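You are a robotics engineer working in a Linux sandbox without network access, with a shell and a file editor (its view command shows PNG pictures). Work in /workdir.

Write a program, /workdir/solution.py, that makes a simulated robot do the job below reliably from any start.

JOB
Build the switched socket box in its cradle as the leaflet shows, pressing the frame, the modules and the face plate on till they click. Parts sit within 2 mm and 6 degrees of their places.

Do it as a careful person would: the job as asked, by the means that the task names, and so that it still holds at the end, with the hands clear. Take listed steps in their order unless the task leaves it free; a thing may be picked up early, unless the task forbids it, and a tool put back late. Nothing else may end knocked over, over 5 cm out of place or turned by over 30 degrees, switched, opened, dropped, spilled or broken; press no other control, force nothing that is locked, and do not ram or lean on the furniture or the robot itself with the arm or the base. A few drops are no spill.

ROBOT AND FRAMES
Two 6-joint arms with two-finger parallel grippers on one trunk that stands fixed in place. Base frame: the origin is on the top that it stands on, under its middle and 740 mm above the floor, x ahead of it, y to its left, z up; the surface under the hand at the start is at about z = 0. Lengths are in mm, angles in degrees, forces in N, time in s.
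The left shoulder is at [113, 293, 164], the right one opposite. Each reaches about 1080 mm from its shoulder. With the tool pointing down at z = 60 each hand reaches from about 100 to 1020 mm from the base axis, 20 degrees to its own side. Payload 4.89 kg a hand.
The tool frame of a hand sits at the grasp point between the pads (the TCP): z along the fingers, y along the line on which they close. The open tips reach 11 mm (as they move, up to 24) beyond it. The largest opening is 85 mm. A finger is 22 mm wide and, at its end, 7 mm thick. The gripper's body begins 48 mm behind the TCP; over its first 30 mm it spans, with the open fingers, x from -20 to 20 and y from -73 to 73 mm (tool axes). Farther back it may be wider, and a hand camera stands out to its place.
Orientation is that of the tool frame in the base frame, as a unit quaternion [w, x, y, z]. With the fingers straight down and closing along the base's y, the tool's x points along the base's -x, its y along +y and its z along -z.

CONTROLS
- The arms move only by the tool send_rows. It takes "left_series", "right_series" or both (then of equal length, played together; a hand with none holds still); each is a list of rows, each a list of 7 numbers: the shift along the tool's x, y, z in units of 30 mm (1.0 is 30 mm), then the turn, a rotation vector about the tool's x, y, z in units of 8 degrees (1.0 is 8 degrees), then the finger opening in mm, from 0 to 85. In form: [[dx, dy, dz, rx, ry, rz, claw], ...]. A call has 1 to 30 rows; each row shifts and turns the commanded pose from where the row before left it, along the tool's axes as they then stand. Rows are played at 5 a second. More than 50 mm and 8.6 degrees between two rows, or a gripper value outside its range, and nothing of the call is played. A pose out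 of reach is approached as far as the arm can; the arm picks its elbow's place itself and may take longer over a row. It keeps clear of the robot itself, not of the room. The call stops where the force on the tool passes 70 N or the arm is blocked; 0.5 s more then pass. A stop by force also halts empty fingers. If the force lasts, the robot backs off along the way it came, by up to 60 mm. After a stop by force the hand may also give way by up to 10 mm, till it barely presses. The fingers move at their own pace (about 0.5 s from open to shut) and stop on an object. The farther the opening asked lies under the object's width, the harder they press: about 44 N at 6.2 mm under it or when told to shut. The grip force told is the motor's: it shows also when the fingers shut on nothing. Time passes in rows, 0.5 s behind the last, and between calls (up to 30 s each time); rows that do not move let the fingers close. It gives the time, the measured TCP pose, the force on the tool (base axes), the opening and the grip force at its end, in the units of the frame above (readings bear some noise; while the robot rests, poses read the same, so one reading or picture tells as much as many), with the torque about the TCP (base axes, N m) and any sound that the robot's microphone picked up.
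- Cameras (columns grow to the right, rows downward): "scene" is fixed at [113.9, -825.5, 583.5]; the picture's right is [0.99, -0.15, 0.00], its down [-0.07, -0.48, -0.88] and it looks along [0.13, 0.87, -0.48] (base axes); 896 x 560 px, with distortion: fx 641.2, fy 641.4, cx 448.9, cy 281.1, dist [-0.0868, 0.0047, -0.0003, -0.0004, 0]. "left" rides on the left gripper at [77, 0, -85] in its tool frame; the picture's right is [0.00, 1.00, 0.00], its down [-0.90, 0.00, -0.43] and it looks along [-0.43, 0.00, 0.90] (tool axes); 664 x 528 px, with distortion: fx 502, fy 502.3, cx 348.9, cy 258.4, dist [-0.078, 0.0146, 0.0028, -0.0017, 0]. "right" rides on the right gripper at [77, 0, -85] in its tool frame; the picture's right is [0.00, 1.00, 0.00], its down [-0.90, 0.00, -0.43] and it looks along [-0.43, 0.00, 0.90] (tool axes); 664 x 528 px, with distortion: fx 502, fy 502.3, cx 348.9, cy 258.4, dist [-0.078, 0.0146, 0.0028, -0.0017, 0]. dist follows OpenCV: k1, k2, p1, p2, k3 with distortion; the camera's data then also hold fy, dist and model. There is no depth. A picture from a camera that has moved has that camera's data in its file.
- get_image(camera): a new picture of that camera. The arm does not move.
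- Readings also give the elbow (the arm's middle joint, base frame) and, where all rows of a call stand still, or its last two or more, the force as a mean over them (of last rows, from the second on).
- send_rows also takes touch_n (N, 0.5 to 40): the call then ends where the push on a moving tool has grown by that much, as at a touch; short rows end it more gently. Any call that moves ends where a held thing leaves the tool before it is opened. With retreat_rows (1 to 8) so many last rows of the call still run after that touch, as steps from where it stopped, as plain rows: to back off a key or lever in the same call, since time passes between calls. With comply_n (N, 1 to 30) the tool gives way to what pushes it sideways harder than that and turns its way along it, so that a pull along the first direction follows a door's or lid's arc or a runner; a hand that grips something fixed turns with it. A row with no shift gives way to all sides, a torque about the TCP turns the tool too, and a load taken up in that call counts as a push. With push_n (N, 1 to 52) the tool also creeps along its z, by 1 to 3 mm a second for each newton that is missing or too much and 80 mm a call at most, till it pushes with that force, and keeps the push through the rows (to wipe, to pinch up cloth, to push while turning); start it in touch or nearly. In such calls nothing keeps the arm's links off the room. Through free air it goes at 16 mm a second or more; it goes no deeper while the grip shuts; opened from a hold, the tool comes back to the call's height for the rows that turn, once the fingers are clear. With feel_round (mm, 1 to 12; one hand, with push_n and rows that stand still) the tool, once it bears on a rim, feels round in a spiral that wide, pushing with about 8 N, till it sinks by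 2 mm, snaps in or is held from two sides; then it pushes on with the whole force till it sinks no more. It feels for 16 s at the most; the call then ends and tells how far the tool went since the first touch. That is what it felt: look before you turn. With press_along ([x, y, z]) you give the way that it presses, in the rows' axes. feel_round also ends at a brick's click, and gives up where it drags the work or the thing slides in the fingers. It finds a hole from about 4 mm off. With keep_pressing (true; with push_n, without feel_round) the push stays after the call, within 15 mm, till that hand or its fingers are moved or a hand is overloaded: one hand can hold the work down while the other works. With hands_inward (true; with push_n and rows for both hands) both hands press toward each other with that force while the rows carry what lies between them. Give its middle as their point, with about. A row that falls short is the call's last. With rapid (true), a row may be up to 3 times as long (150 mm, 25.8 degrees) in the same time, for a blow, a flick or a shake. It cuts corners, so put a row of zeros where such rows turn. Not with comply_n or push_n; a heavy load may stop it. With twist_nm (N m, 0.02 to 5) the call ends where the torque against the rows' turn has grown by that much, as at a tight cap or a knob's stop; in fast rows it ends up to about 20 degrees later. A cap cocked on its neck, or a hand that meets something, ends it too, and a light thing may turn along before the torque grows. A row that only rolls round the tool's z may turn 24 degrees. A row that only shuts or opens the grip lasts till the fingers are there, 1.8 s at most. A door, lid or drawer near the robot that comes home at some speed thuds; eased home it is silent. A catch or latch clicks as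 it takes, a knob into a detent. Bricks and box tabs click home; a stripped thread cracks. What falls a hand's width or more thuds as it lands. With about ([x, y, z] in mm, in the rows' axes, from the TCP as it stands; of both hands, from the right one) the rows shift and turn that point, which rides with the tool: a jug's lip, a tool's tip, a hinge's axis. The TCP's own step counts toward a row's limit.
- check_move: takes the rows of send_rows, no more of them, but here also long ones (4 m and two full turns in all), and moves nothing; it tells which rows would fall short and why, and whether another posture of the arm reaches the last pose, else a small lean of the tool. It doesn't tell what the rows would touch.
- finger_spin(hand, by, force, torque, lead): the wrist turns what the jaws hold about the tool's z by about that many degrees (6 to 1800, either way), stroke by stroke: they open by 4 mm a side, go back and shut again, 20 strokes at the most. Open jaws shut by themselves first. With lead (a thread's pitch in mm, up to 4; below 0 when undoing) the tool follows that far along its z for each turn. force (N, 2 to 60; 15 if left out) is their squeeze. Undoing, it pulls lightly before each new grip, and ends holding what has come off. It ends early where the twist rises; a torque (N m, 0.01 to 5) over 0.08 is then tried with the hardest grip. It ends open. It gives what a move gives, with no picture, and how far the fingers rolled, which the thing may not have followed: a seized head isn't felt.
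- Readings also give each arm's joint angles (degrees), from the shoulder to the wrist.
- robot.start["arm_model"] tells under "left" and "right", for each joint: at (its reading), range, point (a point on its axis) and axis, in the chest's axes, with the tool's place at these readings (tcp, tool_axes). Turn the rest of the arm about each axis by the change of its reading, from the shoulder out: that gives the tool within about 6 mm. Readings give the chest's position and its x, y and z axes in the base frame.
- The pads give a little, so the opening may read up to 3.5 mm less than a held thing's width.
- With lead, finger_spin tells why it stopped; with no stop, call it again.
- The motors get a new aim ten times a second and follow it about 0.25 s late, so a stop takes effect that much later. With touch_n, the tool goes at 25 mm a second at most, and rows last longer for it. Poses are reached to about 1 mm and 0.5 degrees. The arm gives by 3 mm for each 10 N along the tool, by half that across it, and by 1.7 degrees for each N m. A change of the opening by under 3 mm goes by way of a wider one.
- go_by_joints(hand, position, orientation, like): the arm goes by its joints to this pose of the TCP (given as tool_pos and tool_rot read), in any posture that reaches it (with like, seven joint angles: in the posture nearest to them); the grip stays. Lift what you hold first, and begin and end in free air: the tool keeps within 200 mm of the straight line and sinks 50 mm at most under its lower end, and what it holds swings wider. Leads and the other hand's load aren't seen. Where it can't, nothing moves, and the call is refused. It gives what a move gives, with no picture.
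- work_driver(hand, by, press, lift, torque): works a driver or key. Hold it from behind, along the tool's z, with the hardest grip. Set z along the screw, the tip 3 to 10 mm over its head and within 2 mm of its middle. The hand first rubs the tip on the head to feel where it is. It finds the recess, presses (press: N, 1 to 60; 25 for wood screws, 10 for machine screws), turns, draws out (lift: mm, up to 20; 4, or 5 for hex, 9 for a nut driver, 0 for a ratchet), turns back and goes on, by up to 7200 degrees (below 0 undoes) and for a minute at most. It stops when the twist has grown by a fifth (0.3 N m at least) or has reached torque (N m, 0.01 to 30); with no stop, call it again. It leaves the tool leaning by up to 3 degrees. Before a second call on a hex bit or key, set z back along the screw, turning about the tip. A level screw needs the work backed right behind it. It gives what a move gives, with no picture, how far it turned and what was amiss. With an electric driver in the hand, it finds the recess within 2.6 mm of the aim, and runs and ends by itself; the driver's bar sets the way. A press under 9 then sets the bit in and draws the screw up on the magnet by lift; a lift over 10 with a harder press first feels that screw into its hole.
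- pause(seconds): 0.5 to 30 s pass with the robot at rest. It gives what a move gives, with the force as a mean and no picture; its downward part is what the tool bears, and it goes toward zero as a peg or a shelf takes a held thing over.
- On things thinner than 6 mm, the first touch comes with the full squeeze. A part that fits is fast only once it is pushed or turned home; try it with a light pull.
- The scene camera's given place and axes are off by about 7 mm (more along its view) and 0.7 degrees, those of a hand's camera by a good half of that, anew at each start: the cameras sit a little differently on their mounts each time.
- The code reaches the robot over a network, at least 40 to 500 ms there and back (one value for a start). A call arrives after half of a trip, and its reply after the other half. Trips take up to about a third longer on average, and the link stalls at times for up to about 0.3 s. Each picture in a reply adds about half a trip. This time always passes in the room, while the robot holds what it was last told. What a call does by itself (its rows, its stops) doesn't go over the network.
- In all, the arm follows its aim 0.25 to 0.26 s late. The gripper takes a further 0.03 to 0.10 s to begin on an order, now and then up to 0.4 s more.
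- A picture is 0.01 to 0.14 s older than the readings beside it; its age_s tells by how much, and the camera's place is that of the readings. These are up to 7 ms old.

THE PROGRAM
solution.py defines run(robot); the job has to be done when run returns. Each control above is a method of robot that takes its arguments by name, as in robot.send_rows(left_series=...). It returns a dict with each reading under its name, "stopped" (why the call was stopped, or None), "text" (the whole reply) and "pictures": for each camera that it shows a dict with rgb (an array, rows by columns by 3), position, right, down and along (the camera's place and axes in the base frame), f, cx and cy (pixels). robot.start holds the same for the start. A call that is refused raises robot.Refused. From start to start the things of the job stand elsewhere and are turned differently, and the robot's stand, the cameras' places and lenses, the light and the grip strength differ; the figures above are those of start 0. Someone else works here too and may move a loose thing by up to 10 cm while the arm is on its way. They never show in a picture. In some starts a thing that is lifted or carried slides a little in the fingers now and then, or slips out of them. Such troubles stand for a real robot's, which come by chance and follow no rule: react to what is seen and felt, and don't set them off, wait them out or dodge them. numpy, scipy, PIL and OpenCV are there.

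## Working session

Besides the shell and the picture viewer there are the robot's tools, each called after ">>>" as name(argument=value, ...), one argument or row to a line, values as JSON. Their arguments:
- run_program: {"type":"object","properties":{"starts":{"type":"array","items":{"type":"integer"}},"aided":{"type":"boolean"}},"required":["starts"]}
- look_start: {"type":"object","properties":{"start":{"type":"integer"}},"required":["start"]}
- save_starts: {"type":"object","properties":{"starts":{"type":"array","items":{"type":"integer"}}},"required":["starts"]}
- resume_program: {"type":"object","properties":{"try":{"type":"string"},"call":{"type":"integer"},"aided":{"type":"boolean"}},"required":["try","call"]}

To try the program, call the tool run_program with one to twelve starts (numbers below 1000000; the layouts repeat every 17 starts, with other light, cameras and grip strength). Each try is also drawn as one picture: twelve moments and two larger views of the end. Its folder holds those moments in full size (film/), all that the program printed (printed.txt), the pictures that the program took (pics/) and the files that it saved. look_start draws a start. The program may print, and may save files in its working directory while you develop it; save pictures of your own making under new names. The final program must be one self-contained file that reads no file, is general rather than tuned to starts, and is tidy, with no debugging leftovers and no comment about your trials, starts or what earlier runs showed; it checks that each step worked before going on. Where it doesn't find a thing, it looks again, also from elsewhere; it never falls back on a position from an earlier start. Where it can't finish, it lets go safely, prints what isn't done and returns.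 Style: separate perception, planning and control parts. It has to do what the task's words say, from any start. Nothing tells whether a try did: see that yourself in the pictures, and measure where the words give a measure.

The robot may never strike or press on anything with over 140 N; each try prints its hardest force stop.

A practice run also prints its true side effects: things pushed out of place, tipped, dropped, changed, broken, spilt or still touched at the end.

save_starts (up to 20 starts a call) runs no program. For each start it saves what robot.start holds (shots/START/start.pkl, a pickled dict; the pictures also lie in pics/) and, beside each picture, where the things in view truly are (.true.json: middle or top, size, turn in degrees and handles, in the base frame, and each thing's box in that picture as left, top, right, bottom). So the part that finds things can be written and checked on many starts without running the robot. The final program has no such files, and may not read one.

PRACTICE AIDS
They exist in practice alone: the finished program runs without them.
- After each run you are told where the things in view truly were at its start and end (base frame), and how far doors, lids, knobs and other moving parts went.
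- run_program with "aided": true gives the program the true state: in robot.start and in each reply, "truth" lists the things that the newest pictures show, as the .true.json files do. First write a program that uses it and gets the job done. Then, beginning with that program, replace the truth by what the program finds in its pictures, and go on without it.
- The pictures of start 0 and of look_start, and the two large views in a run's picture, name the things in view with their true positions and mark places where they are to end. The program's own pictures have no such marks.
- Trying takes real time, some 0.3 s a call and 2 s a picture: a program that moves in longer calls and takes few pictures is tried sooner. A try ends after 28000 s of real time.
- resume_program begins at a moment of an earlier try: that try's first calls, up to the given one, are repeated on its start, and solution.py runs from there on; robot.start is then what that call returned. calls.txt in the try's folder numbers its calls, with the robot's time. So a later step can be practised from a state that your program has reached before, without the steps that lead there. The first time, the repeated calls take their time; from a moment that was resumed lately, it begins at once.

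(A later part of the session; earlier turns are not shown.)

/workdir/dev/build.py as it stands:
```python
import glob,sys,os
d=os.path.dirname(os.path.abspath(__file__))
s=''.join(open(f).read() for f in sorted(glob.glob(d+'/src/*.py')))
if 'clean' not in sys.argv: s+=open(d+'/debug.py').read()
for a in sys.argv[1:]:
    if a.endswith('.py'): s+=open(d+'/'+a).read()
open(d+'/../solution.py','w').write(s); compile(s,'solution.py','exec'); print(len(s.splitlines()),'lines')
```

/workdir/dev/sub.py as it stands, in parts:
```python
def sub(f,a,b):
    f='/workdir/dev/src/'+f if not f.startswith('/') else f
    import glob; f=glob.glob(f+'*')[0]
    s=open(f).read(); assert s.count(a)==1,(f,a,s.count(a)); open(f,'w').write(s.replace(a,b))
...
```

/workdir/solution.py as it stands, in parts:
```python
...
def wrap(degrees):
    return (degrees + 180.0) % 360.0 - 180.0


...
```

View /workdir/runs/036_start1033/film.png

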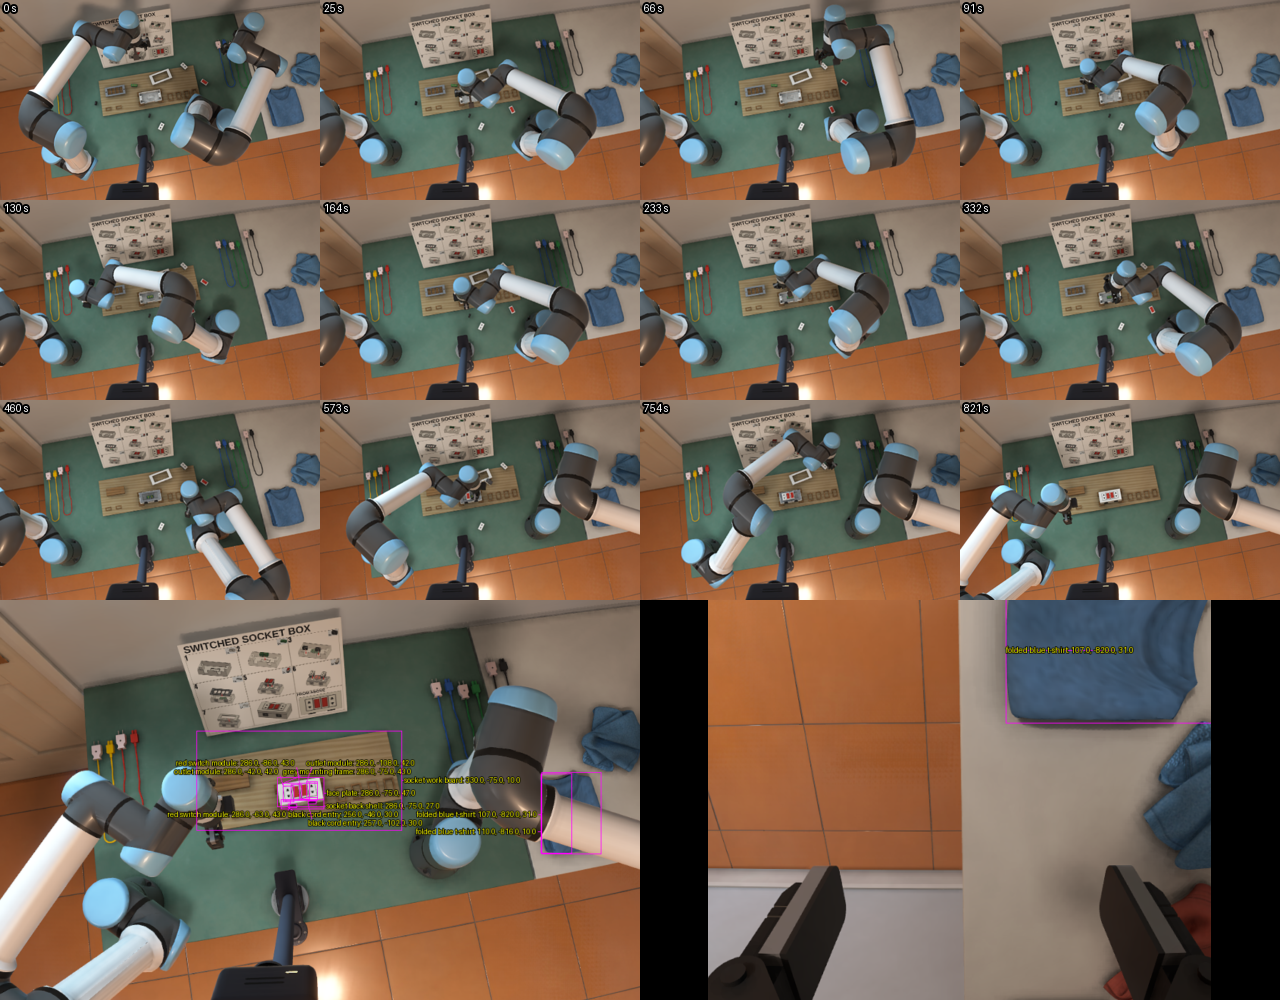

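```bash
cd /workdir/dev; grep -n "def wrap" -B3 -A5 src/*.py; grep -n "wrap(\|\.force\b" src/*.py | head -20; cat sub.py
```

```text
src/00_head.py-77-    return first @ twist(untwist(inverse(first) @ second) * share)
src/00_head.py-78-
src/00_head.py-79-
src/00_head.py:80:def wrap(degrees):
src/00_head.py-81-    return (degrees + 180.0) % 360.0 - 180.0
src/00_head.py-82-
src/00_head.py-83-
src/00_head.py-84-def heading(vector):
src/00_head.py-85-    return np.degrees(np.arctan2(vector[1], vector[0]))
src/00_head.py:80:def wrap(degrees):
src/40_control.py:27:        self.force = np.array(reply[self.side + "_contact_force"])
def sub(f,a,b):
    f='/workdir/dev/src/'+f if not f.startswith('/') else f
    import glob; f=glob.glob(f+'*')[0]
    s=open(f).read(); assert s.count(a)==1,(f,a,s.count(a)); open(f,'w').write(s.replace(a,b))
def between(f,a,b,new):
    import glob; f=glob.glob('/workdir/dev/src/'+f+'*')[0]
    s=open(f).read(); assert s.count(a)==1,(f,a,s.count(a)); i=s.index(a); j=s.index(b,i+len(a)) if b else len(s)
    open(f,'w').write(s[:i]+new+s[j:])
```

```bash
cd /workdir/dev; python3 - <<'E'
from sub import *
sub('00','def wrap(degrees):\n    return (degrees + 180.0) % 360.0 - 180.0\n\n\n','')
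sub('40','        self.force = np.array(reply[self.side + "_contact_force"])\n','')
E
python3 build.py clean; diff solution_036.py ../solution.py; grep -n "wrap\b\|getattr" ../solution.py; cd ..; python3 -c "import solution; print('imports')"; rm -rf __pycache__
```

```text
2356 lines
80,83d79
< def wrap(degrees):
<     return (degrees + 180.0) % 360.0 - 180.0
< 
< 
1778d1773
<         self.force = np.array(reply[self.side + "_contact_force"])
imports
```

>>> run_program(
  starts=[1041,1042,1043,1044,1045,1046,1047,1048,1049,1050,1051,1052],
  aided=false,
)

```text
start 1041: the program ran to its end; ended at 463 s after 363 calls; force stops 0; side effects: none; picture: runs/037_start1041/film.png
truly, at the start (base frame, mm): green terminal block middle [131.0, -157.0, 8.0], turned -93.0 degrees; black cord entry middle [308.0, 348.0, 9.0], turned 134.0 degrees; black cord entry middle [187.0, -45.0, 9.0], turned -67.0 degrees; grey mounting frame middle [355.0, 215.0, 23.0], turned -90.0 degrees; outlet module middle [119.0, 90.0, 14.0], turned 27.0 degrees; red switch module middle [468.0, 52.0, 10.0], turned -52.0 degrees; red switch module middle [426.0, 9.0, 24.0], turned 178.0 degrees; outlet module middle [360.0, 55.0, 23.0], turned -74.0 degrees; face plate middle [383.0, -136.0, 17.0], turned 45.0 degrees; socket leaflet middle [605.0, 7.0, 133.0], turned -90.0 degrees; blue lead plug middle [543.0, -430.0, 8.0], turned 179.0 degrees; blue connector middle [540.0, -470.0, 7.0], turned 180.0 degrees; green lead plug middle [523.0, -510.0, 8.0], turned 180.0 degrees; blue lead middle [387.0, -450.0, 3.0]; green connector middle [520.0, -550.0, 7.0], turned 169.0 degrees; green lead middle [367.0, -530.0, 3.0]
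truly, at the end (base frame, mm): black cord entry middle [257.0, -2.0, 30.0], turned -90.0 degrees; black cord entry middle [256.0, 53.0, 30.0], turned -90.0 degrees; outlet module middle [286.0, -8.0, 42.0], turned -90.0 degrees; red switch module middle [286.0, 14.0, 43.0], turned 90.0 degrees; red switch module middle [286.0, 37.0, 43.0], turned -90.0 degrees; outlet module middle [285.0, 59.0, 42.0], turned -90.0 degrees; face plate middle [286.0, 26.0, 47.0], turned 90.0 degrees; socket back shell middle [286.0, 26.0, 27.0], turned -90.0 degrees; socket work board middle [330.0, 25.0, 10.0], turned -90.0 degrees
The socket box is built.

start 1042: the program ran to its end; ended at 469 s after 332 calls; force stops 0; side effects: none; picture: runs/037_start1042/film.png
truly, at the start (base frame, mm): green terminal block middle [344.0, 123.0, 17.0], turned 76.0 degrees; black cord entry middle [393.0, 9.0, 18.0], turned -67.0 degrees; black cord entry middle [164.0, 76.0, 9.0], turned 119.0 degrees; grey mounting frame middle [355.0, 265.0, 23.0], turned -90.0 degrees; outlet module middle [206.0, -114.0, 14.0], turned 45.0 degrees; red switch module middle [332.0, -110.0, 24.0], turned -19.0 degrees; red switch module middle [394.0, 149.0, 24.0], turned -173.0 degrees; outlet module middle [145.0, -73.0, 14.0], turned -11.0 degrees; face plate middle [211.0, -297.0, 8.0], turned -123.0 degrees; blue lead plug middle [543.0, -380.0, 8.0], turned 179.0 degrees; blue connector middle [540.0, -420.0, 7.0], turned 180.0 degrees; green lead plug middle [523.0, -460.0, 8.0], turned 180.0 degrees; socket leaflet middle [602.0, 17.0, 133.0], turned -89.0 degrees; green connector middle [520.0, -500.0, 7.0], turned 169.0 degrees; blue lead middle [387.0, -400.0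, 3.0]; socket work board middle [330.0, 75.0, 10.0], turned -90.0 degrees
truly, at the end (base frame, mm): black cord entry middle [258.0, 45.0, 30.0], turned -90.0 degrees; black cord entry middle [258.0, 101.0, 30.0], turned 90.0 degrees; grey mounting frame middle [286.0, 73.0, 43.0], turned -90.0 degrees; outlet module middle [286.0, 106.0, 42.0], turned 90.0 degrees; red switch module middle [287.0, 62.0, 43.0], turned -90.0 degrees; red switch module middle [286.0, 84.0, 43.0], turned -90.0 degrees; outlet module middle [286.0, 40.0, 42.0], turned -90.0 degrees; face plate middle [286.0, 73.0, 47.0], turned -90.0 degrees; socket back shell middle [286.0, 73.0, 27.0], turned -90.0 degrees; socket work board middle [331.0, 74.0, 10.0], turned -90.0 degrees; folded blue t-shirt middle [107.0, -670.0, 31.0], turned -89.0 degrees; socket leaflet middle [602.0, 17.0, 133.0], turned -89.0 degrees
The socket box is built.

start 1043: the program ran to its end; ended at 849 s after 526 calls; force stops 0; side effects: none; picture: runs/037_start1043/film.png
truly, at the start (base frame, mm): green terminal block middle [412.0, 64.0, 17.0], turned -35.0 degrees; black cord entry middle [389.0, -225.0, 18.0], turned 46.0 degrees; black cord entry middle [337.0, -205.0, 18.0], turned 179.0 degrees; grey mounting frame middle [355.0, 65.0, 23.0], turned -90.0 degrees; red switch module middle [144.0, -339.0, 15.0], turned -144.0 degrees; red switch module middle [466.0, -234.0, 10.0], turned 159.0 degrees; outlet module middle [202.0, -307.0, 14.0], turned -87.0 degrees; face plate middle [380.0, -419.0, 15.0], turned 73.0 degrees; socket leaflet middle [593.0, -59.0, 133.0], turned -92.0 degrees; blue lead plug middle [543.0, -580.0, 8.0], turned 179.0 degrees;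 blue connector middle [540.0, -620.0, 7.0], turned 180.0 degrees; green lead plug middle [523.0, -660.0, 8.0], turned 180.0 degrees; green connector middle [520.0, -700.0, 7.0], turned 169.0 degrees; blue lead middle [387.0, -600.0, 3.0]; black lead plug middle [584.0, -765.0, 8.0], turned 180.0 degrees; green lead middle [367.0, -680.0, 3.0]
truly, at the end (base frame, mm): black cord entry middle [255.0, -153.0, 30.0], turned -90.0 degrees; black cord entry middle [255.0, -97.0, 30.0], turned -90.0 degrees; grey mounting frame middle [284.0, -125.0, 43.0], turned -90.0 degrees; outlet module middle [283.0, -158.0, 42.0], turned -91.0 degrees; red switch module middle [284.0, -136.0, 43.0], turned 90.0 degrees; red switch module middle [284.0, -114.0, 43.0], turned -90.0 degrees; outlet module middle [284.0, -92.0, 42.0], turned 90.0 degrees; face plate middle [284.0, -125.0, 47.0], turned -90.0 degrees; folded blue t-shirt middle [107.0, -870.0, 31.0], turned -89.0 degrees; socket back shell middle [284.0, -125.0, 27.0], turned -90.0 degrees; folded blue t-shirt middle [110.0, -866.0, 10.0], turned -91.0 degrees; socket work board middle [329.0, -125.0, 10.0], turned -90.0 degrees; red lead middle [387.0, 351.0, 3.0]
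The socket box is built.

start 1044: the program ran to its end; ended at 470 s after 337 calls; force stops 0; side effects: none; picture: runs/037_start1044/film.png
truly, at the start (base frame, mm): green terminal block middle [207.0, 17.0, 8.0], turned -79.0 degrees; black cord entry middle [126.0, 213.0, 9.0], turned 101.0 degrees; black cord entry middle [152.0, 172.0, 9.0], turned -133.0 degrees; grey mounting frame middle [355.0, 265.0, 23.0], turned -90.0 degrees; outlet module middle [425.0, -134.0, 23.0], turned -179.0 degrees; red switch module middle [304.0, -201.0, 24.0], turned 166.0 degrees; red switch module middle [431.0, -25.0, 24.0], turned 179.0 degrees; outlet module middle [132.0, -103.0, 14.0], turned 139.0 degrees; face plate middle [410.0, 66.0, 17.0], turned -34.0 degrees; blue lead plug middle [543.0, -380.0, 8.0], turned 179.0 degrees; socket leaflet middle [609.0, 86.0, 133.0], turned -92.0 degrees; blue connector middle [540.0, -420.0, 7.0], turned 180.0 degrees; blue lead middle [387.0, -400.0, 3.0]; green lead plug middle [523.0, -460.0, 8.0], turned 180.0 degrees; green connector middle [520.0, -500.0, 7.0], turned 169.0 degrees; green lead middle [367.0, -480.0, 3.0]
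truly, at the end (base frame, mm): black cord entry middle [257.0, 48.0, 30.0], turned -90.0 degrees; black cord entry middle [257.0, 104.0, 30.0], turned -90.0 degrees; outlet module middle [286.0, 109.0, 42.0], turned -90.0 degrees; red switch module middle [286.0, 65.0, 43.0], turned 90.0 degrees; red switch module middle [286.0, 87.0, 43.0], turned -90.0 degrees; outlet module middle [286.0, 43.0, 42.0], turned 90.0 degrees; face plate middle [286.0, 76.0, 47.0], turned -90.0 degrees; socket back shell middle [286.0, 76.0, 27.0], turned -90.0 degrees; socket work board middle [330.0, 75.0, 10.0], turned -90.0 degrees
Setback: the switch has slipped out of the fingers.
Setback: the switch is not in its place.
The socket box is built.

start 1045: the program ran to its end; ended at 406 s after 298 calls; force stops 0; side effects: none; picture: runs/037_start1045/film.png
truly, at the start (base frame, mm): green terminal block middle [449.0, 60.0, 8.0], turned -92.0 degrees; black cord entry middle [196.0, 171.0, 9.0], turned 12.0 degrees; black cord entry middle [226.0, -56.0, 18.0], turned 25.0 degrees; grey mounting frame middle [355.0, 165.0, 23.0], turned -90.0 degrees; outlet module middle [465.0, -6.0, 14.0], turned -96.0 degrees; red switch module middle [393.0, 26.0, 24.0], turned 134.0 degrees; red switch module middle [348.0, -343.0, 15.0], turned -135.0 degrees; outlet module middle [422.0, -240.0, 23.0], turned -150.0 degrees; face plate middle [420.0, -139.0, 17.0], turned -16.0 degrees; socket leaflet middle [618.0, -3.0, 133.0], turned -90.0 degrees; blue lead plug middle [543.0, -480.0, 8.0], turned 179.0 degrees; blue connector middle [540.0, -520.0, 7.0], turned 180.0 degrees; green lead plug middle [523.0, -560.0, 8.0], turned 180.0 degrees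; blue lead middle [387.0, -500.0, 3.0]; green connector middle [520.0, -600.0, 7.0], turned 169.0 degrees; black lead plug middle [583.0, -665.0, 8.0], turned 180.0 degrees
truly, at the end (base frame, mm): green terminal block middle [287.0, -25.0, 20.0], turned -90.0 degrees; black cord entry middle [256.0, -53.0, 30.0], turned -90.0 degrees; black cord entry middle [256.0, 3.0, 30.0], turned -90.0 degrees; grey mounting frame middle [285.0, -25.0, 43.0], turned -90.0 degrees; outlet module middle [285.0, 8.0, 42.0], turned -90.0 degrees; red switch module middle [285.0, -14.0, 43.0], turned -90.0 degrees; red switch module middle [285.0, -36.0, 43.0], turned 90.0 degrees; outlet module middle [286.0, -58.0, 42.0], turned 90.0 degrees; face plate middle [285.0, -25.0, 47.0], turned 91.0 degrees; socket back shell middle [285.0, -25.0, 27.0], turned -90.0 degrees; socket work board middle [329.0, -26.0, 10.0], turned -90.0 degrees
The socket box is built.

start 1046: the program ran to its end; ended at 790 s after 577 calls; force stops 0; side effects: none; picture: runs/037_start1046/film.png
truly, at the start (base frame, mm): green terminal block middle [202.0, -134.0, 8.0], turned 159.0 degrees; black cord entry middle [407.0, 49.0, 18.0], turned 15.0 degrees; black cord entry middle [332.0, 287.0, 9.0], turned 132.0 degrees; grey mounting frame middle [355.0, 165.0, 23.0], turned -90.0 degrees; red switch module middle [344.0, -341.0, 15.0], turned -175.0 degrees; red switch module middle [239.0, -338.0, 15.0], turned -31.0 degrees; outlet module middle [189.0, -274.0, 14.0], turned 161.0 degrees; face plate middle [400.0, -241.0, 17.0], turned -152.0 degrees; socket leaflet middle [605.0, 37.0, 133.0], turned -88.0 degrees; blue lead plug middle [543.0, -480.0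, 8.0], turned 179.0 degrees; blue connector middle [540.0, -520.0, 7.0], turned 180.0 degrees; green lead plug middle [523.0, -560.0, 8.0], turned 180.0 degrees; green connector middle [520.0, -600.0, 7.0], turned 169.0 degrees; black lead plug middle [583.0, -665.0, 8.0], turned 180.0 degrees; socket work board middle [330.0, -25.0, 10.0], turned -90.0 degrees; red connector middle [540.0, 430.0, 7.0], turned -179.0 degrees
truly, at the end (base frame, mm): black cord entry middle [258.0, 2.0, 30.0], turned 90.0 degrees; black cord entry middle [258.0, -54.0, 30.0], turned 90.0 degrees; grey mounting frame middle [286.0, -26.0, 43.0], turned -90.0 degrees; outlet module middle [287.0, 7.0, 42.0], turned 90.0 degrees; red switch module middle [287.0, -15.0, 43.0], turned -90.0 degrees; red switch module middle [286.0, -37.0, 43.0], turned -90.0 degrees; outlet module middle [287.0, -59.0, 42.0], turned -90.0 degrees; face plate middle [286.0, -26.0, 47.0], turned -90.0 degrees; socket back shell middle [286.0, -26.0, 27.0], turned -90.0 degrees; socket work board middle [331.0, -25.0, 10.0], turned -90.0 degrees; folded blue t-shirt middle [107.0, -770.0, 31.0], turned -89.0 degrees
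Setback: the cord entry has slipped out of the fingers.
Setback: the cord entry is not in its place.
Setback: the outlet has slipped out of the fingers.
Setback: the outlet is not in its place.
The socket box is built.

start 1047: the program ran to its end; ended at 550 s after 387 calls; force stops 0; side effects: none; picture: runs/037_start1047/film.png
truly, at the start (base frame, mm): green terminal block middle [354.0, 94.0, 7.0], turned -110.0 degrees; black cord entry middle [21.0, -112.0, 9.0], turned 152.0 degrees; black cord entry middle [122.0, 305.0, 9.0], turned -123.0 degrees; grey mounting frame middle [255.0, 165.0, 23.0], turned -90.0 degrees; outlet module middle [0.0, -220.0, 14.0], turned 94.0 degrees; red switch module middle [131.0, 94.0, 24.0], turned -161.0 degrees; red switch module middle [296.0, 19.0, 24.0], turned 170.0 degrees; outlet module middle [327.0, -162.0, 23.0], turned 89.0 degrees; face plate middle [299.0, -243.0, 17.0], turned 28.0 degrees; socket leaflet middle [511.0, -18.0, 133.0], turned -91.0 degrees; blue lead plug middle [443.0, -480.0, 8.0], turned 179.0 degrees; blue connector middle [440.0, -520.0, 7.0], turned 180.0 degrees; red connector middle [440.0, 430.0, 7.0], turned -179.0 degrees; red lead plug middle [443.0, 470.0, 8.0], turned -178.0 degrees; green lead plug middle [423.0, -560.0, 8.0], turned 180.0 degrees; blue lead middle [287.0, -500.0, 3.0]
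truly, at the end (base frame, mm): black cord entry middle [156.0, 4.0, 30.0], turned 90.0 degrees; black cord entry middle [156.0, -52.0, 30.0], turned 90.0 degrees; grey mounting frame middle [185.0, -25.0, 43.0], turned -90.0 degrees; outlet module middle [185.0, -57.0, 42.0], turned -90.0 degrees; red switch module middle [186.0, -13.0, 43.0], turned 90.0 degrees; red switch module middle [185.0, -36.0, 43.0], turned 90.0 degrees; outlet module middle [186.0, 9.0, 42.0], turned -90.0 degrees; face plate middle [185.0, -25.0, 47.0], turned 90.0 degrees; socket back shell middle [185.0, -25.0, 27.0], turned -90.0 degrees; socket work board middle [230.0, -25.0, 10.0], turned -90.0 degrees; socket leaflet middle [511.0, -18.0, 133.0], turned -91.0 degrees
Setback: the terminal block no longer lies where it was seen.
The socket box is built.

start 1048: the program ran to its end; ended at 1752 s after 1054 calls; force stops 0; side effects: none; picture: runs/037_start1048/film.png
truly, at the start (base frame, mm): green terminal block middle [394.0, 13.0, 13.0], turned -130.0 degrees; black cord entry middle [143.0, 53.0, 9.0], turned -144.0 degrees; black cord entry middle [320.0, 20.0, 18.0], turned 109.0 degrees; grey mounting frame middle [305.0, 215.0, 23.0], turned -90.0 degrees; outlet module middle [139.0, -86.0, 10.0], turned -14.0 degrees; red switch module middle [373.0, 79.0, 24.0], turned -103.0 degrees; red switch module middle [270.0, -275.0, 15.0], turned 91.0 degrees; outlet module middle [300.0, 91.0, 23.0], turned -14.0 degrees; face plate middle [337.0, -131.0, 17.0], turned 78.0 degrees; blue lead plug middle [493.0, -430.0, 8.0], turned 179.0 degrees; blue connector middle [490.0, -470.0, 7.0], turned 180.0 degrees; socket leaflet middle [552.0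, -41.0, 133.0], turned -86.0 degrees; green lead plug middle [473.0, -510.0, 8.0], turned 180.0 degrees; green connector middle [470.0, -550.0, 7.0], turned 169.0 degrees; black lead plug middle [533.0, -615.0, 8.0], turned 180.0 degrees; black connector middle [530.0, -655.0, 7.0], turned 169.0 degrees
truly, at the end (base frame, mm): green terminal block middle [238.0, 25.0, 20.0], turned 90.0 degrees; black cord entry middle [207.0, -3.0, 30.0], turned -90.0 degrees; black cord entry middle [207.0, 52.0, 30.0], turned 90.0 degrees; grey mounting frame middle [235.0, 25.0, 43.0], turned -90.0 degrees; outlet module middle [322.0, -1.0, 23.0], turned -40.0 degrees; red switch module middle [236.0, 36.0, 43.0], turned -90.0 degrees; red switch module middle [236.0, 14.0, 53.0], turned 90.0 degrees; outlet module middle [300.0, 91.0, 23.0], turned -14.0 degrees; face plate middle [337.0, -131.0, 17.0], turned 78.0 degrees; socket back shell middle [235.0, 25.0, 27.0], turned -90.0 degrees; socket work board middle [280.0, 25.0, 10.0], turned -90.0 degrees; folded blue t-shirt middle [57.0, -720.0, 31.0], turned -89.0 degrees; folded blue t-shirt middle [60.0, -716.0, 10.0], turned -91.0 degrees
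Setback: the switch has slipped out of the fingers.
Setback: the switch has slipped out of the fingers.
Setback: the switch is not in its place.
Setback: the fingers did not close on the switch.
Setback: the back shell could not be measured.
Setback: no switch is to be found.
Setback: no switch is to be found.
Setback: no switch is to be found.
Setback: no switch is to be found.
Setback: no switch is to be found.
Setback: no switch is to be found.
Setback: no switch is to be found.
Not fitted: switch, outlet, outlet, face plate.

start 1049: the program ran to its end; ended at 374 s after 385 calls; force stops 0; side effects: none; picture: runs/037_start1049/film.png
truly, at the start (base frame, mm): green terminal block middle [136.0, -18.0, 8.0], turned 122.0 degrees; black cord entry middle [363.0, 46.0, 18.0], turned 94.0 degrees; black cord entry middle [292.0, 193.0, 18.0], turned -11.0 degrees; grey mounting frame middle [305.0, 115.0, 23.0], turned -90.0 degrees; outlet module middle [225.0, 19.0, 23.0], turned -142.0 degrees; red switch module middle [142.0, -241.0, 10.0], turned 179.0 degrees; red switch module middle [312.0, -97.0, 24.0], turned 119.0 degrees; outlet module middle [419.0, -64.0, 10.0], turned 25.0 degrees; face plate middle [290.0, -322.0, 17.0], turned 93.0 degrees; socket leaflet middle [555.0, -83.0, 133.0], turned -94.0 degrees; red connector middle [490.0, 380.0, 7.0], turned -179.0 degrees; blue lead plug middle [493.0, -530.0, 8.0], turned 179.0 degrees; red lead plug middle [493.0, 420.0, 8.0], turned -178.0 degrees; socket work board middle [280.0, -75.0, 10.0], turned -90.0 degrees; blue connector middle [490.0, -570.0, 7.0], turned 180.0 degrees
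truly, at the end (base frame, mm): green terminal block middle [136.0, -18.0, 8.0], turned 122.0 degrees; black cord entry middle [363.0, 46.0, 18.0], turned 94.0 degrees; black cord entry middle [292.0, 193.0, 18.0], turned -11.0 degrees; grey mounting frame middle [305.0, 115.0, 23.0], turned -90.0 degrees; outlet module middle [225.0, 19.0, 23.0], turned -142.0 degrees; red switch module middle [142.0, -241.0, 10.0], turned 179.0 degrees; red switch module middle [312.0, -97.0, 24.0], turned 119.0 degrees; outlet module middle [419.0, -64.0, 10.0], turned 25.0 degrees; face plate middle [290.0, -322.0, 17.0], turned 93.0 degrees; socket leaflet middle [555.0, -83.0, 133.0], turned -94.0 degrees; socket back shell middle [235.0, -75.0, 27.0], turned -90.0 degrees; socket work board middle [280.0, -75.0, 10.0], turned -90.0 degrees; blue lead middle [337.0, -550.0, 3.0]; blue lead plug middle [493.0, -530.0, 8.0], turned 179.0 degrees; blue connector middle [490.0, -570.0, 7.0], turned 180.0 degrees
Setback: the back shell could not be measured.
Setback: the back shell could not be measured.
Setback: the back shell is not to be seen.
Setback: the back shell is not to be seen.
Setback: the back shell is not to be seen.
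Setback: the back shell is not to be seen.
Setback: the back shell is not to be seen.
Setback: the back shell is not to be seen.
Setback: the back shell is not to be seen.
Setback: the back shell is not to be seen.
Setback: the back shell is not to be seen.
Setback: the back shell is not to be seen.
Not fitted: terminal block, cord entry, cord entry, frame, switch, switch, outlet, outlet, face plate.

start 1050: the program ran to its end; ended at 419 s after 317 calls; force stops 0; side effects: none; picture: runs/037_start1050/film.png
truly, at the start (base frame, mm): green terminal block middle [369.0, 4.0, 17.0], turned -103.0 degrees; black cord entry middle [183.0, -53.0, 9.0], turned 153.0 degrees; grey mounting frame middle [355.0, 115.0, 23.0], turned -90.0 degrees; outlet module middle [430.0, -296.0, 23.0], turned 123.0 degrees; red switch module middle [174.0, -291.0, 15.0], turned -75.0 degrees; red switch module middle [318.0, -393.0, 15.0], turned 134.0 degrees; outlet module middle [111.0, -107.0, 14.0], turned 53.0 degrees; face plate middle [393.0, -153.0, 17.0], turned 102.0 degrees; socket leaflet middle [607.0, -41.0, 133.0], turned -89.0 degrees; socket work board middle [330.0, -75.0, 10.0], turned -90.0 degrees; socket back shell middle [285.0, -75.0, 27.0], turned -90.0 degrees; blue lead middle [387.0, -550.0, 3.0]; green lead middle [367.0, -630.0, 3.0]; green lead plug middle [523.0, -610.0, 8.0], turned 180.0 degrees; green connector middle [520.0, -650.0, 7.0], turned 169.0 degrees; blue connector middle [540.0, -570.0, 7.0], turned 180.0 degrees
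truly, at the end (base frame, mm): black cord entry middle [257.0, -103.0, 30.0], turned -90.0 degrees; black cord entry middle [256.0, -47.0, 30.0], turned 90.0 degrees; grey mounting frame middle [285.0, -75.0, 43.0], turned -90.0 degrees; outlet module middle [286.0, -108.0, 42.0], turned 90.0 degrees; red switch module middle [286.0, -64.0, 43.0], turned 90.0 degrees; red switch module middle [286.0, -86.0, 43.0], turned -90.0 degrees; outlet module middle [286.0, -42.0, 42.0], turned 90.0 degrees; face plate middle [285.0, -75.0, 47.0], turned 90.0 degrees; socket back shell middle [285.0, -75.0, 27.0], turned -90.0 degrees; socket work board middle [330.0, -75.0, 10.0], turned -90.0 degrees; folded blue t-shirt middle [107.0, -820.0, 31.0], turned -89.0 degrees; folded blue t-shirt middle [110.0, -816.0, 10.0], turned -91.0 degrees
The socket box is built.

start 1051: the program ran to its end; ended at 450 s after 299 calls; force stops 0; side effects: none; picture: runs/037_start1051/film.png
truly, at the start (base frame, mm): green terminal block middle [324.0, -218.0, 17.0], turned -11.0 degrees; black cord entry middle [193.0, 250.0, 9.0], turned -139.0 degrees; black cord entry middle [205.0, 336.0, 9.0], turned -7.0 degrees; grey mounting frame middle [355.0, 165.0, 23.0], turned -90.0 degrees; outlet module middle [206.0, -320.0, 14.0], turned 138.0 degrees; red switch module middle [197.0, -190.0, 15.0], turned -134.0 degrees; red switch module middle [374.0, -153.0, 24.0], turned -88.0 degrees; outlet module middle [313.0, -293.0, 23.0], turned 132.0 degrees; face plate middle [386.0, -298.0, 17.0], turned 90.0 degrees; blue lead plug middle [543.0, -480.0, 8.0], turned 179.0 degrees; blue connector middle [540.0, -520.0, 7.0], turned 180.0 degrees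; green lead plug middle [523.0, -560.0, 8.0], turned 180.0 degrees; green connector middle [520.0, -600.0, 7.0], turned 169.0 degrees; socket leaflet middle [607.0, -66.0, 133.0], turned -94.0 degrees; blue lead middle [387.0, -500.0, 3.0]; black lead plug middle [583.0, -665.0, 8.0], turned 180.0 degrees
truly, at the end (base frame, mm): black cord entry middle [257.0, -53.0, 30.0], turned -90.0 degrees; grey mounting frame middle [286.0, -24.0, 43.0], turned -90.0 degrees; outlet module middle [286.0, -57.0, 42.0], turned 89.0 degrees; red switch module middle [286.0, -35.0, 43.0], turned 90.0 degrees; face plate middle [286.0, -24.0, 47.0], turned 90.0 degrees; socket back shell middle [286.0, -24.0, 27.0], turned -90.0 degrees; socket work board middle [330.0, -25.0, 10.0], turned -90.0 degrees; socket leaflet middle [607.0, -66.0, 133.0], turned -94.0 degrees
The socket box is built.

start 1052: the program ran to its end; ended at 596 s after 420 calls; force stops 0; side effects: none; picture: runs/037_start1052/film.png
truly, at the start (base frame, mm): green terminal block middle [247.0, 226.0, 17.0], turned -179.0 degrees; black cord entry middle [99.0, 132.0, 9.0], turned 87.0 degrees; black cord entry middle [376.0, 164.0, 18.0], turned -28.0 degrees; grey mounting frame middle [305.0, 215.0, 23.0], turned -90.0 degrees; outlet module middle [400.0, 41.0, 18.0], turned -104.0 degrees; red switch module middle [75.0, -127.0, 15.0], turned 47.0 degrees; red switch module middle [311.0, 55.0, 24.0], turned 95.0 degrees; outlet module middle [228.0, -367.0, 14.0], turned 60.0 degrees; face plate middle [374.0, -63.0, 17.0], turned -112.0 degrees; red connector middle [490.0, 480.0, 7.0], turned -179.0 degrees; red lead plug middle [493.0, 520.0, 8.0], turned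 -178.0 degrees; yellow connector middle [470.0, 555.0, 7.0], turned 172.0 degrees; yellow lead plug middle [473.0, 595.0, 8.0], turned 180.0 degrees; socket leaflet middle [564.0, 143.0, 133.0], turned -89.0 degrees; red lead middle [337.0, 501.0, 3.0]; socket work board middle [280.0, 25.0, 10.0], turned -90.0 degrees
truly, at the end (base frame, mm): black cord entry middle [206.0, -7.0, 30.0], turned 90.0 degrees; black cord entry middle [206.0, 49.0, 30.0], turned 90.0 degrees; grey mounting frame middle [235.0, 21.0, 43.0], turned -90.0 degrees; outlet module middle [236.0, 54.0, 42.0], turned -90.0 degrees; red switch module middle [236.0, 10.0, 43.0], turned -90.0 degrees; red switch module middle [235.0, 32.0, 43.0], turned 91.0 degrees; outlet module middle [236.0, -12.0, 42.0], turned -89.0 degrees; face plate middle [235.0, 21.0, 47.0], turned -90.0 degrees; socket back shell middle [235.0, 21.0, 27.0], turned -90.0 degrees; socket work board middle [281.0, 21.0, 10.0], turned -90.0 degrees
Setback: the cord entry has slipped out of the fingers.
Setback: the cord entry is not in its place.
Setback: the face plate has slipped out of the fingers.
Setback: the face plate is not in its place.
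The socket box is built.
```

```bash
cd /workdir; cp solution.py dev/solution_037.py; grep -n "could not be measured\|is not to be seen" solution.py; sed -n '/^class Bench/,/^# Planning: the arms/p' solution.py | head -200; sed -n '/^class Job/,/def pick(self, part, grasps_of)/p' solution.py; cd runs; python3 - <<'E'
from PIL import Image,ImageDraw
import glob
fs=sorted(glob.glob('037_start1049/pics/*.png'))[:12]
im=Image.new('RGB',(440*4,350*3))
for i,f in enumerate(fs):
    p=Image.open(f).convert('RGB').resize((440,350)); ImageDraw.Draw(p).text((4,4),f[-14:],fill='yellow'); im.paste(p,(440*(i%4),350*(i//4)))
im.save('/tmp/a.png')
E
```

```text
2192:            raise Setback("the back shell is not to be seen")
2211:            raise Setback("the back shell could not be measured")
class Bench:
    """Where the fixed things stand, how far the steps are, where the loose parts lie, where some were lost and where none is."""

    def __init__(self, feet):
        self.shell = self.board_turn = self.leaflet = None
        self.located = False
        self.begun, self.done, self.fallen = set(), set(), set()
        self.loose, self.hints, self.dismissed = [], [], []
        columns = TRUNK + [((*foot[:2], 0.0), (*foot[:2], 200.0), 85.0) for foot in feet]
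        self.robot = Shape([(np.vstack([disc(x, y, radius, (max(z - radius / 2, 0.0), z + radius / 2)) for x, y, z in ends]), UNKNOWN)
                            for *ends, radius in columns])

    @property
    def board(self):
        return None if self.board_turn is None else on_board(self.shell) @ self.board_turn

    @property
    def box(self):
        return box_shape(tuple(sorted(self.done)))

    def kinds_left(self):
        """The kinds that are still to be fitted, each with the poses in which it may have come to lean on the box."""
        return {kind: kind.leanings if kind in self.fallen else [] for step, (kind, _) in enumerate(LEAFLET_STEPS) if step not in self.done}

    def seat(self, step):
        return self.shell @ LEAFLET_STEPS[step][1]

    def surroundings(self):
        things = [(BOARD, self.board), (self.robot, np.eye(4)), (LEAFLET, self.leaflet)]
        return [(shape, placed) for shape, placed in things if placed is not None]

    def scene(self):
        """Everything but the loose parts, as shapes with their poses."""
        return self.surroundings() + ([] if self.shell is None else [(self.box, self.shell)])

    def full_scene(self, but=None, edges=CLEAR_EDGES):
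        """The scene together with those loose parts that were seen clearly enough."""
        return self.scene() + [(part.kind.shape, part.pose) for part in self.loose if part is not but and part.edges > edges]

    def on_table(self, spot):
        before_leaflet = self.leaflet is None or apply(inverse(self.leaflet), spot)[0] < 170.0
        return spot[0] > -70.0 and abs(spot[1]) < 650.0 and before_leaflet

    def forget(self, part):
        self.loose = [other for other in self.loose if not same_place(other, part)]

    def note(self, part):
        """Enters a loose part, in the place of whatever was thought to lie there."""
        part.failures = max(other.failures for other in self.loose + [part] if same_place(other, part))
        self.forget(part)
        self.loose.append(part)

    def on_box(self, part):
        return bool(np.all(np.abs(apply(inverse(self.shell), part.middle)[:2]) < SHELL.shape.half[:2] + 8.0))

    def miss(self, kind, spot):
        """Notes that a part has gone missing about a spot, and whether its kind may thus lie in or on the box."""
        self.hints.append(spot)
        if np.linalg.norm((spot - self.shell[:3, 3])[:2]) < 130.0:
            self.fallen.update(MODULES if kind in MODULES else [kind])

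    def likeliest(self, kind):
        """The most promising part to take up for a kind, which may be a module that lies in the way or is hard to tell."""
        def promise(part):
            return part.clarity + 0.2 * (part.tilt < 45.0) + (part.kind is kind) + 3.0 * self.on_box(part) - part.failures

        def alike(part):
            return kind in MODULES and part.kind in MODULES and (part.tilt > 45.0 or self.on_box(part))

        return max((part for part in self.loose if part.share > 0.4 and (part.kind is kind or alike(part))), key=promise, default=None)

    def plausible(self, part):
        """Whether a sighting is worth keeping: not unclear where a close look has shown no part, nor on the box without a cause."""
        dismissed = part.edges < CLEAR_EDGES and any(np.linalg.norm(part.middle - spot) < 35.0 for spot in self.dismissed)
        unfounded = self.on_box(part) and not (part.kind in self.fallen and part.share > 0.4)
        return part.middle[2] < 80.0 and part.edges > 0.08 and not (dismissed or unfounded)

    def take_in(self, view):
        """Brings the list of loose parts up to date with a view."""
        evidence = Evidence(view, self.scene())
        for part in self.loose:
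            if view.inside(view.project(part.middle)):
                colours, share = agreement(evidence, part.kind.shape, part.pose)
                if share > 0.5 and colours < -0.1:
                    self.forget(part)
        for part in find_parts(view, self.scene(), self.kinds_left(), self.on_table):
            rivals = [other for other in self.loose if same_place(other, part) and other.kind in self.kinds_left()]
            if self.plausible(part) and all(part.clarity > other.clarity for other in rivals):
                self.note(part)

    def examine(self, views, part):
        """Replaces a sighting by what close views show at its place."""
        for view in views:
            self.take_in(view)
        self.forget(part)
        seen = scrutinise([Evidence(view, self.full_scene()) for view in views], part, self.kinds_left(), self.on_box(part))
        if seen is not None and seen.borne_out:
            self.note(replace(seen, inspected=True, failures=part.failures))
            return
        self.dismissed.append(part.middle)
        if part.edges > CLEAR_EDGES:
            self.miss(part.kind, part.middle)

    def track_part(self, view, part):
        """Corrects a loose part's pose by a view, unless it is hidden; tells whether it may still lie there."""
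        evidence = Evidence(view, self.full_scene(part))
        if agreement(evidence, part.kind.shape, part.pose)[1] < 0.4:
            return True
        seen = measure([evidence], part.kind, part.pose, AS_SEEN)
        if seen.borne_out:
            part.pose = seen.pose
        return seen.borne_out

    def track_shell(self, view, others=()):
        """Follows the shell within its play in the cradle, or a small push of the board; tells whether it was seen."""
        scene = [*self.surroundings(), *others]
        placed, edges = fit_edges([view], self.box, self.shell, scene, on_board(self.shell), SHELL_PLAY)
        if edges < CLEAR_EDGES:
            rough = fit_colours([Evidence(view, scene)], self.box, on_board(self.shell), BOARD_PUSHED)
            pushed = fit_edges([view], self.box, rough, scene, on_board(rough), SHELL_PLAY)
            placed, edges = max((placed, edges), pushed, key=lambda fit: fit[1])
        if edges > 0.33:
            self.shell = placed
        return edges > 0.33

    def track_hold(self, view, hold):
        """Follows how a part sits in the fingers: as it was taken or last seen, unless it has clearly slid."""
        shape, scene, expected = hold.kind.shape, self.scene(), view.tool @ hold.pose
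        sigmas, reaches = (STILL_IN_FINGERS, (2.0, 1.5)) if hold.seen else (AS_TAKEN, (6.0, 4.0, 2.5, 1.5))
        placed, edges = fit_edges([view], shape, expected, scene, expected, sigmas, reaches, view.tool)
        pads = view.tool @ shift(z=tip_depth(hold.width) - 4.0)
        starts = [pads @ shift(x, 0.0, z) @ turn("y", pitch) @ inverse(pads) @ expected for x, z, pitch in SLIDES]
        slid, quality = max((fit_edges([view], shape, start, scene, expected, SLID_IN_FINGERS, (7.0, 3.0, 1.5), view.tool)
                             for start in starts), key=lambda fit: fit[1])
        if quality > edges + 0.12:
            placed, edges = slid, quality
        if edges > 0.3:
            hold.pose, hold.seen = inverse(view.tool) @ placed, True

    def state_of(self, views, step):
        """Whether the views show a step's part in its seat, on its way into it, or not there; and the best sighting of it."""
        kind, seat = LEAFLET_STEPS[step][0], self.seat(step)
        scene = self.surroundings() + [(box_shape(tuple(sorted(self.done - {step}))), self.shell)]
        evidences = [Evidence(view, scene) for view in views]
        seen = measure(evidences, kind, seat, NEAR_SEAT)
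        for share in (0.25, 0.6, 0.9):
            higher = measure(evidences, kind, shift(z=share * kind.lead_in) @ seat, OVER_SEAT)
            seen = higher if higher.merit > seen.merit + 0.05 else seen
        seen = right_way_round(evidences, seen) if kind is FRAME else seen
        offset = untwist(inverse(seat @ shift(*kind.shape.middle)) @ seen.pose @ shift(*kind.shape.middle))
        sideways, tilt = np.hypot(*offset[:2]), np.hypot(*offset[3:5])
        if not seen.borne_out or sideways > 3.0 or tilt > 15.0 or abs(offset[5]) > 7.0:
            return ASTRAY, seen
        return SEATED if np.linalg.norm(offset[:3]) < 1.9 and offset[2] < 1.2 and tilt < 4.5 else ENTERED, seen


# ======================================================================================
# Planning: the arms' reach and clearance
class Job:
    """Works through the leaflet's steps. After a setback it takes the work up again where it stands."""

    def __init__(self, robot):
        self.hands = Hands(robot)
        self.bench = self.hands.bench
        self.started = self.inside_checked = False
        self.missed, self.vain_searches = [], 0

    def next_step(self):
        return next((step for step in range(len(LEAFLET_STEPS)) if step not in self.bench.done), None)

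    def proceed(self):
        if not self.started:
            self.hands.draw_in()
            self.started = True
        lost = self.hands.come_free()
        if lost is not None and self.next_step() not in self.bench.begun:
            self.seek(self.bench.take_in, [(lost, 300.0)])
            if LEAFLET_STEPS[self.next_step()][0] in self.bench.fallen:
                self.bench.begun.add(self.next_step())
        if not self.bench.located:
            self.get_bearings()
        self.calibrate_once()
        while (step := self.next_step()) is not None:
            if step in self.bench.begun:
                self.secure(step)
                continue
            if LEAFLET_STEPS[step][0] is FRAME and not self.inside_checked:
                self.check_inner_parts(step)
            self.fetch(step)
            self.hands.insert(step)
            if self.hands.clicked():
                self.bench.done.add(step)

    def seek(self, find, spots):
        """Looks at one spot after the other till a view shows what is sought."""
        for target, distance in spots:
            view = self.hands.look_at(target, distance, (10.0, 25.0), (0.0,)) or self.hands.look_at(target, distance, (10.0, 25.0, 40.0))
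            if view is not None and (found := find(view)) is not None:
                return found
        return None

    def get_bearings(self):
        """Finds the leaflet, the shell and the loose parts."""
        bench = self.bench
        if bench.leaflet is None:
            bench.leaflet = self.seek(find_leaflet, [((440.0, y, 0.0), 480.0) for y in (0.0, 180.0, -180.0)])
        shell = self.seek(lambda view: find_box(view, bench.box), [((280.0, 0.0, 0.0), 380.0)] + OVERVIEW)
        if shell is None:
            raise Setback("the back shell is not to be seen")
        bench.shell, bench.board_turn = shell, None
        views = self.calibrate([shell, shell @ turn("z", 180.0)])
        bench.board_turn, bench.located = board_turn(views, bench.shell), True
        overview = []
        self.seek(overview.append, OVERVIEW)
        if (leaflet := find_leaflet(*overview)) is not None:
            bench.leaflet = leaflet
        for view in overview:
            bench.take_in(view)

    def calibrate(self, candidates):
        """Finds the shell's exact pose and the working camera's place on its mount from views all round it."""
        arm, bench = self.hands.arm, self.bench
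        target = apply(candidates[0], SHELL.shape.middle)
        views = [self.hands.look_at(target, 205.0, (lean,), (yaw, yaw - 15.0, yaw + 15.0)) for yaw, lean in CALIBRATION_VIEWS]
        views = [view for view in views if view is not None]
        surveyed = survey_box(views, bench.box, candidates, bench.surroundings(), arm.mount)
        if surveyed is None:
            raise Setback("the back shell could not be measured")
        (arm.mount, bench.shell), arm.calibrated = surveyed, True
        return views

    def calibrate_once(self):
        if not self.hands.arm.calibrated:
            self.calibrate([self.bench.shell])

    def change_over(self):
        self.hands.change_over()
        self.calibrate_once()

    def inspect(self, part):
        """Takes a close look at a part, with the other hand if need be."""
        distance = CLOSE + 0.5 * part.kind.shape.half[0]
        perched = self.bench.on_box(part) and part.kind in MODULES
        views = self.hands.look_around(part.middle, distance, SLANT * perched)
        if not views:
            self.change_over()
            views = self.hands.look_around(part.middle, distance) or self.hands.look_around(part.middle, distance + 100.0)
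        self.bench.examine(views, part)

    def search(self, kind):
        """Looks for a part of a kind where one was lost, in and on the box, and then all over the table."""
        bench = self.bench

        def find(view):
            bench.take_in(view)
            return bench.likeliest(kind)

        part = self.seek(find, [(hint, 300.0) for hint in bench.hints[:-4:-1]] + [(bench.shell[:3, 3], 230.0)])
        if part is None and kind in bench.fallen:
            for view in self.hands.look_around(bench.shell[:3, 3] + 45.0 * UP, 220.0, SLANT):
                part = find(view)
        return part or self.seek(find, OVERVIEW + COMBING)

    def locate(self, kind):
        """A part of a kind, or a lying module that may be one, as it is seen from close by."""
        bench = self.bench
        for _ in range(10):
            part = bench.likeliest(kind) or self.search(kind)
            if part is None:
                self.vain_searches += 1
                bench.dismissed.clear()
                bench.miss(kind, bench.shell[:3, 3])
                self.change_over()
                break
            if part.inspected:
                return part
            self.inspect(part)
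        raise Setback(f"no {kind.name} is to be found")

    def fetch(self, step):
        """Gets a step's part into a hand, after turning it upright or moving it to a free spot if it has to be."""
        hands, kind = self.hands, LEAFLET_STEPS[step][0]
        for _ in range(8):
            part = self.locate(kind)
            if part.kind is kind and part.tilt < 42.0:
                if self.pick(part, lambda arm: fitting_grasps(hands.space(arm), part, step, self.bench.seat(step), arm.tool)):
                    return
            grasp = self.pick(part, lambda arm: rolling_grasps(hands.space(arm), self.bench, part))
            if grasp is not None and not hands.lay_down(grasp.rest):
                raise Setback(f"there is no place to lay the {part.kind.name}")
            if grasp is None and not self.slide(part):
                part.inspected, part.failures, self.missed = False, part.failures + 1, []
                raise Setback(f"there is no way to take hold of the {part.kind.name}")
        raise Setback(f"the {kind.name} does not come to stand upright")

    def pick(self, part, grasps_of):
```

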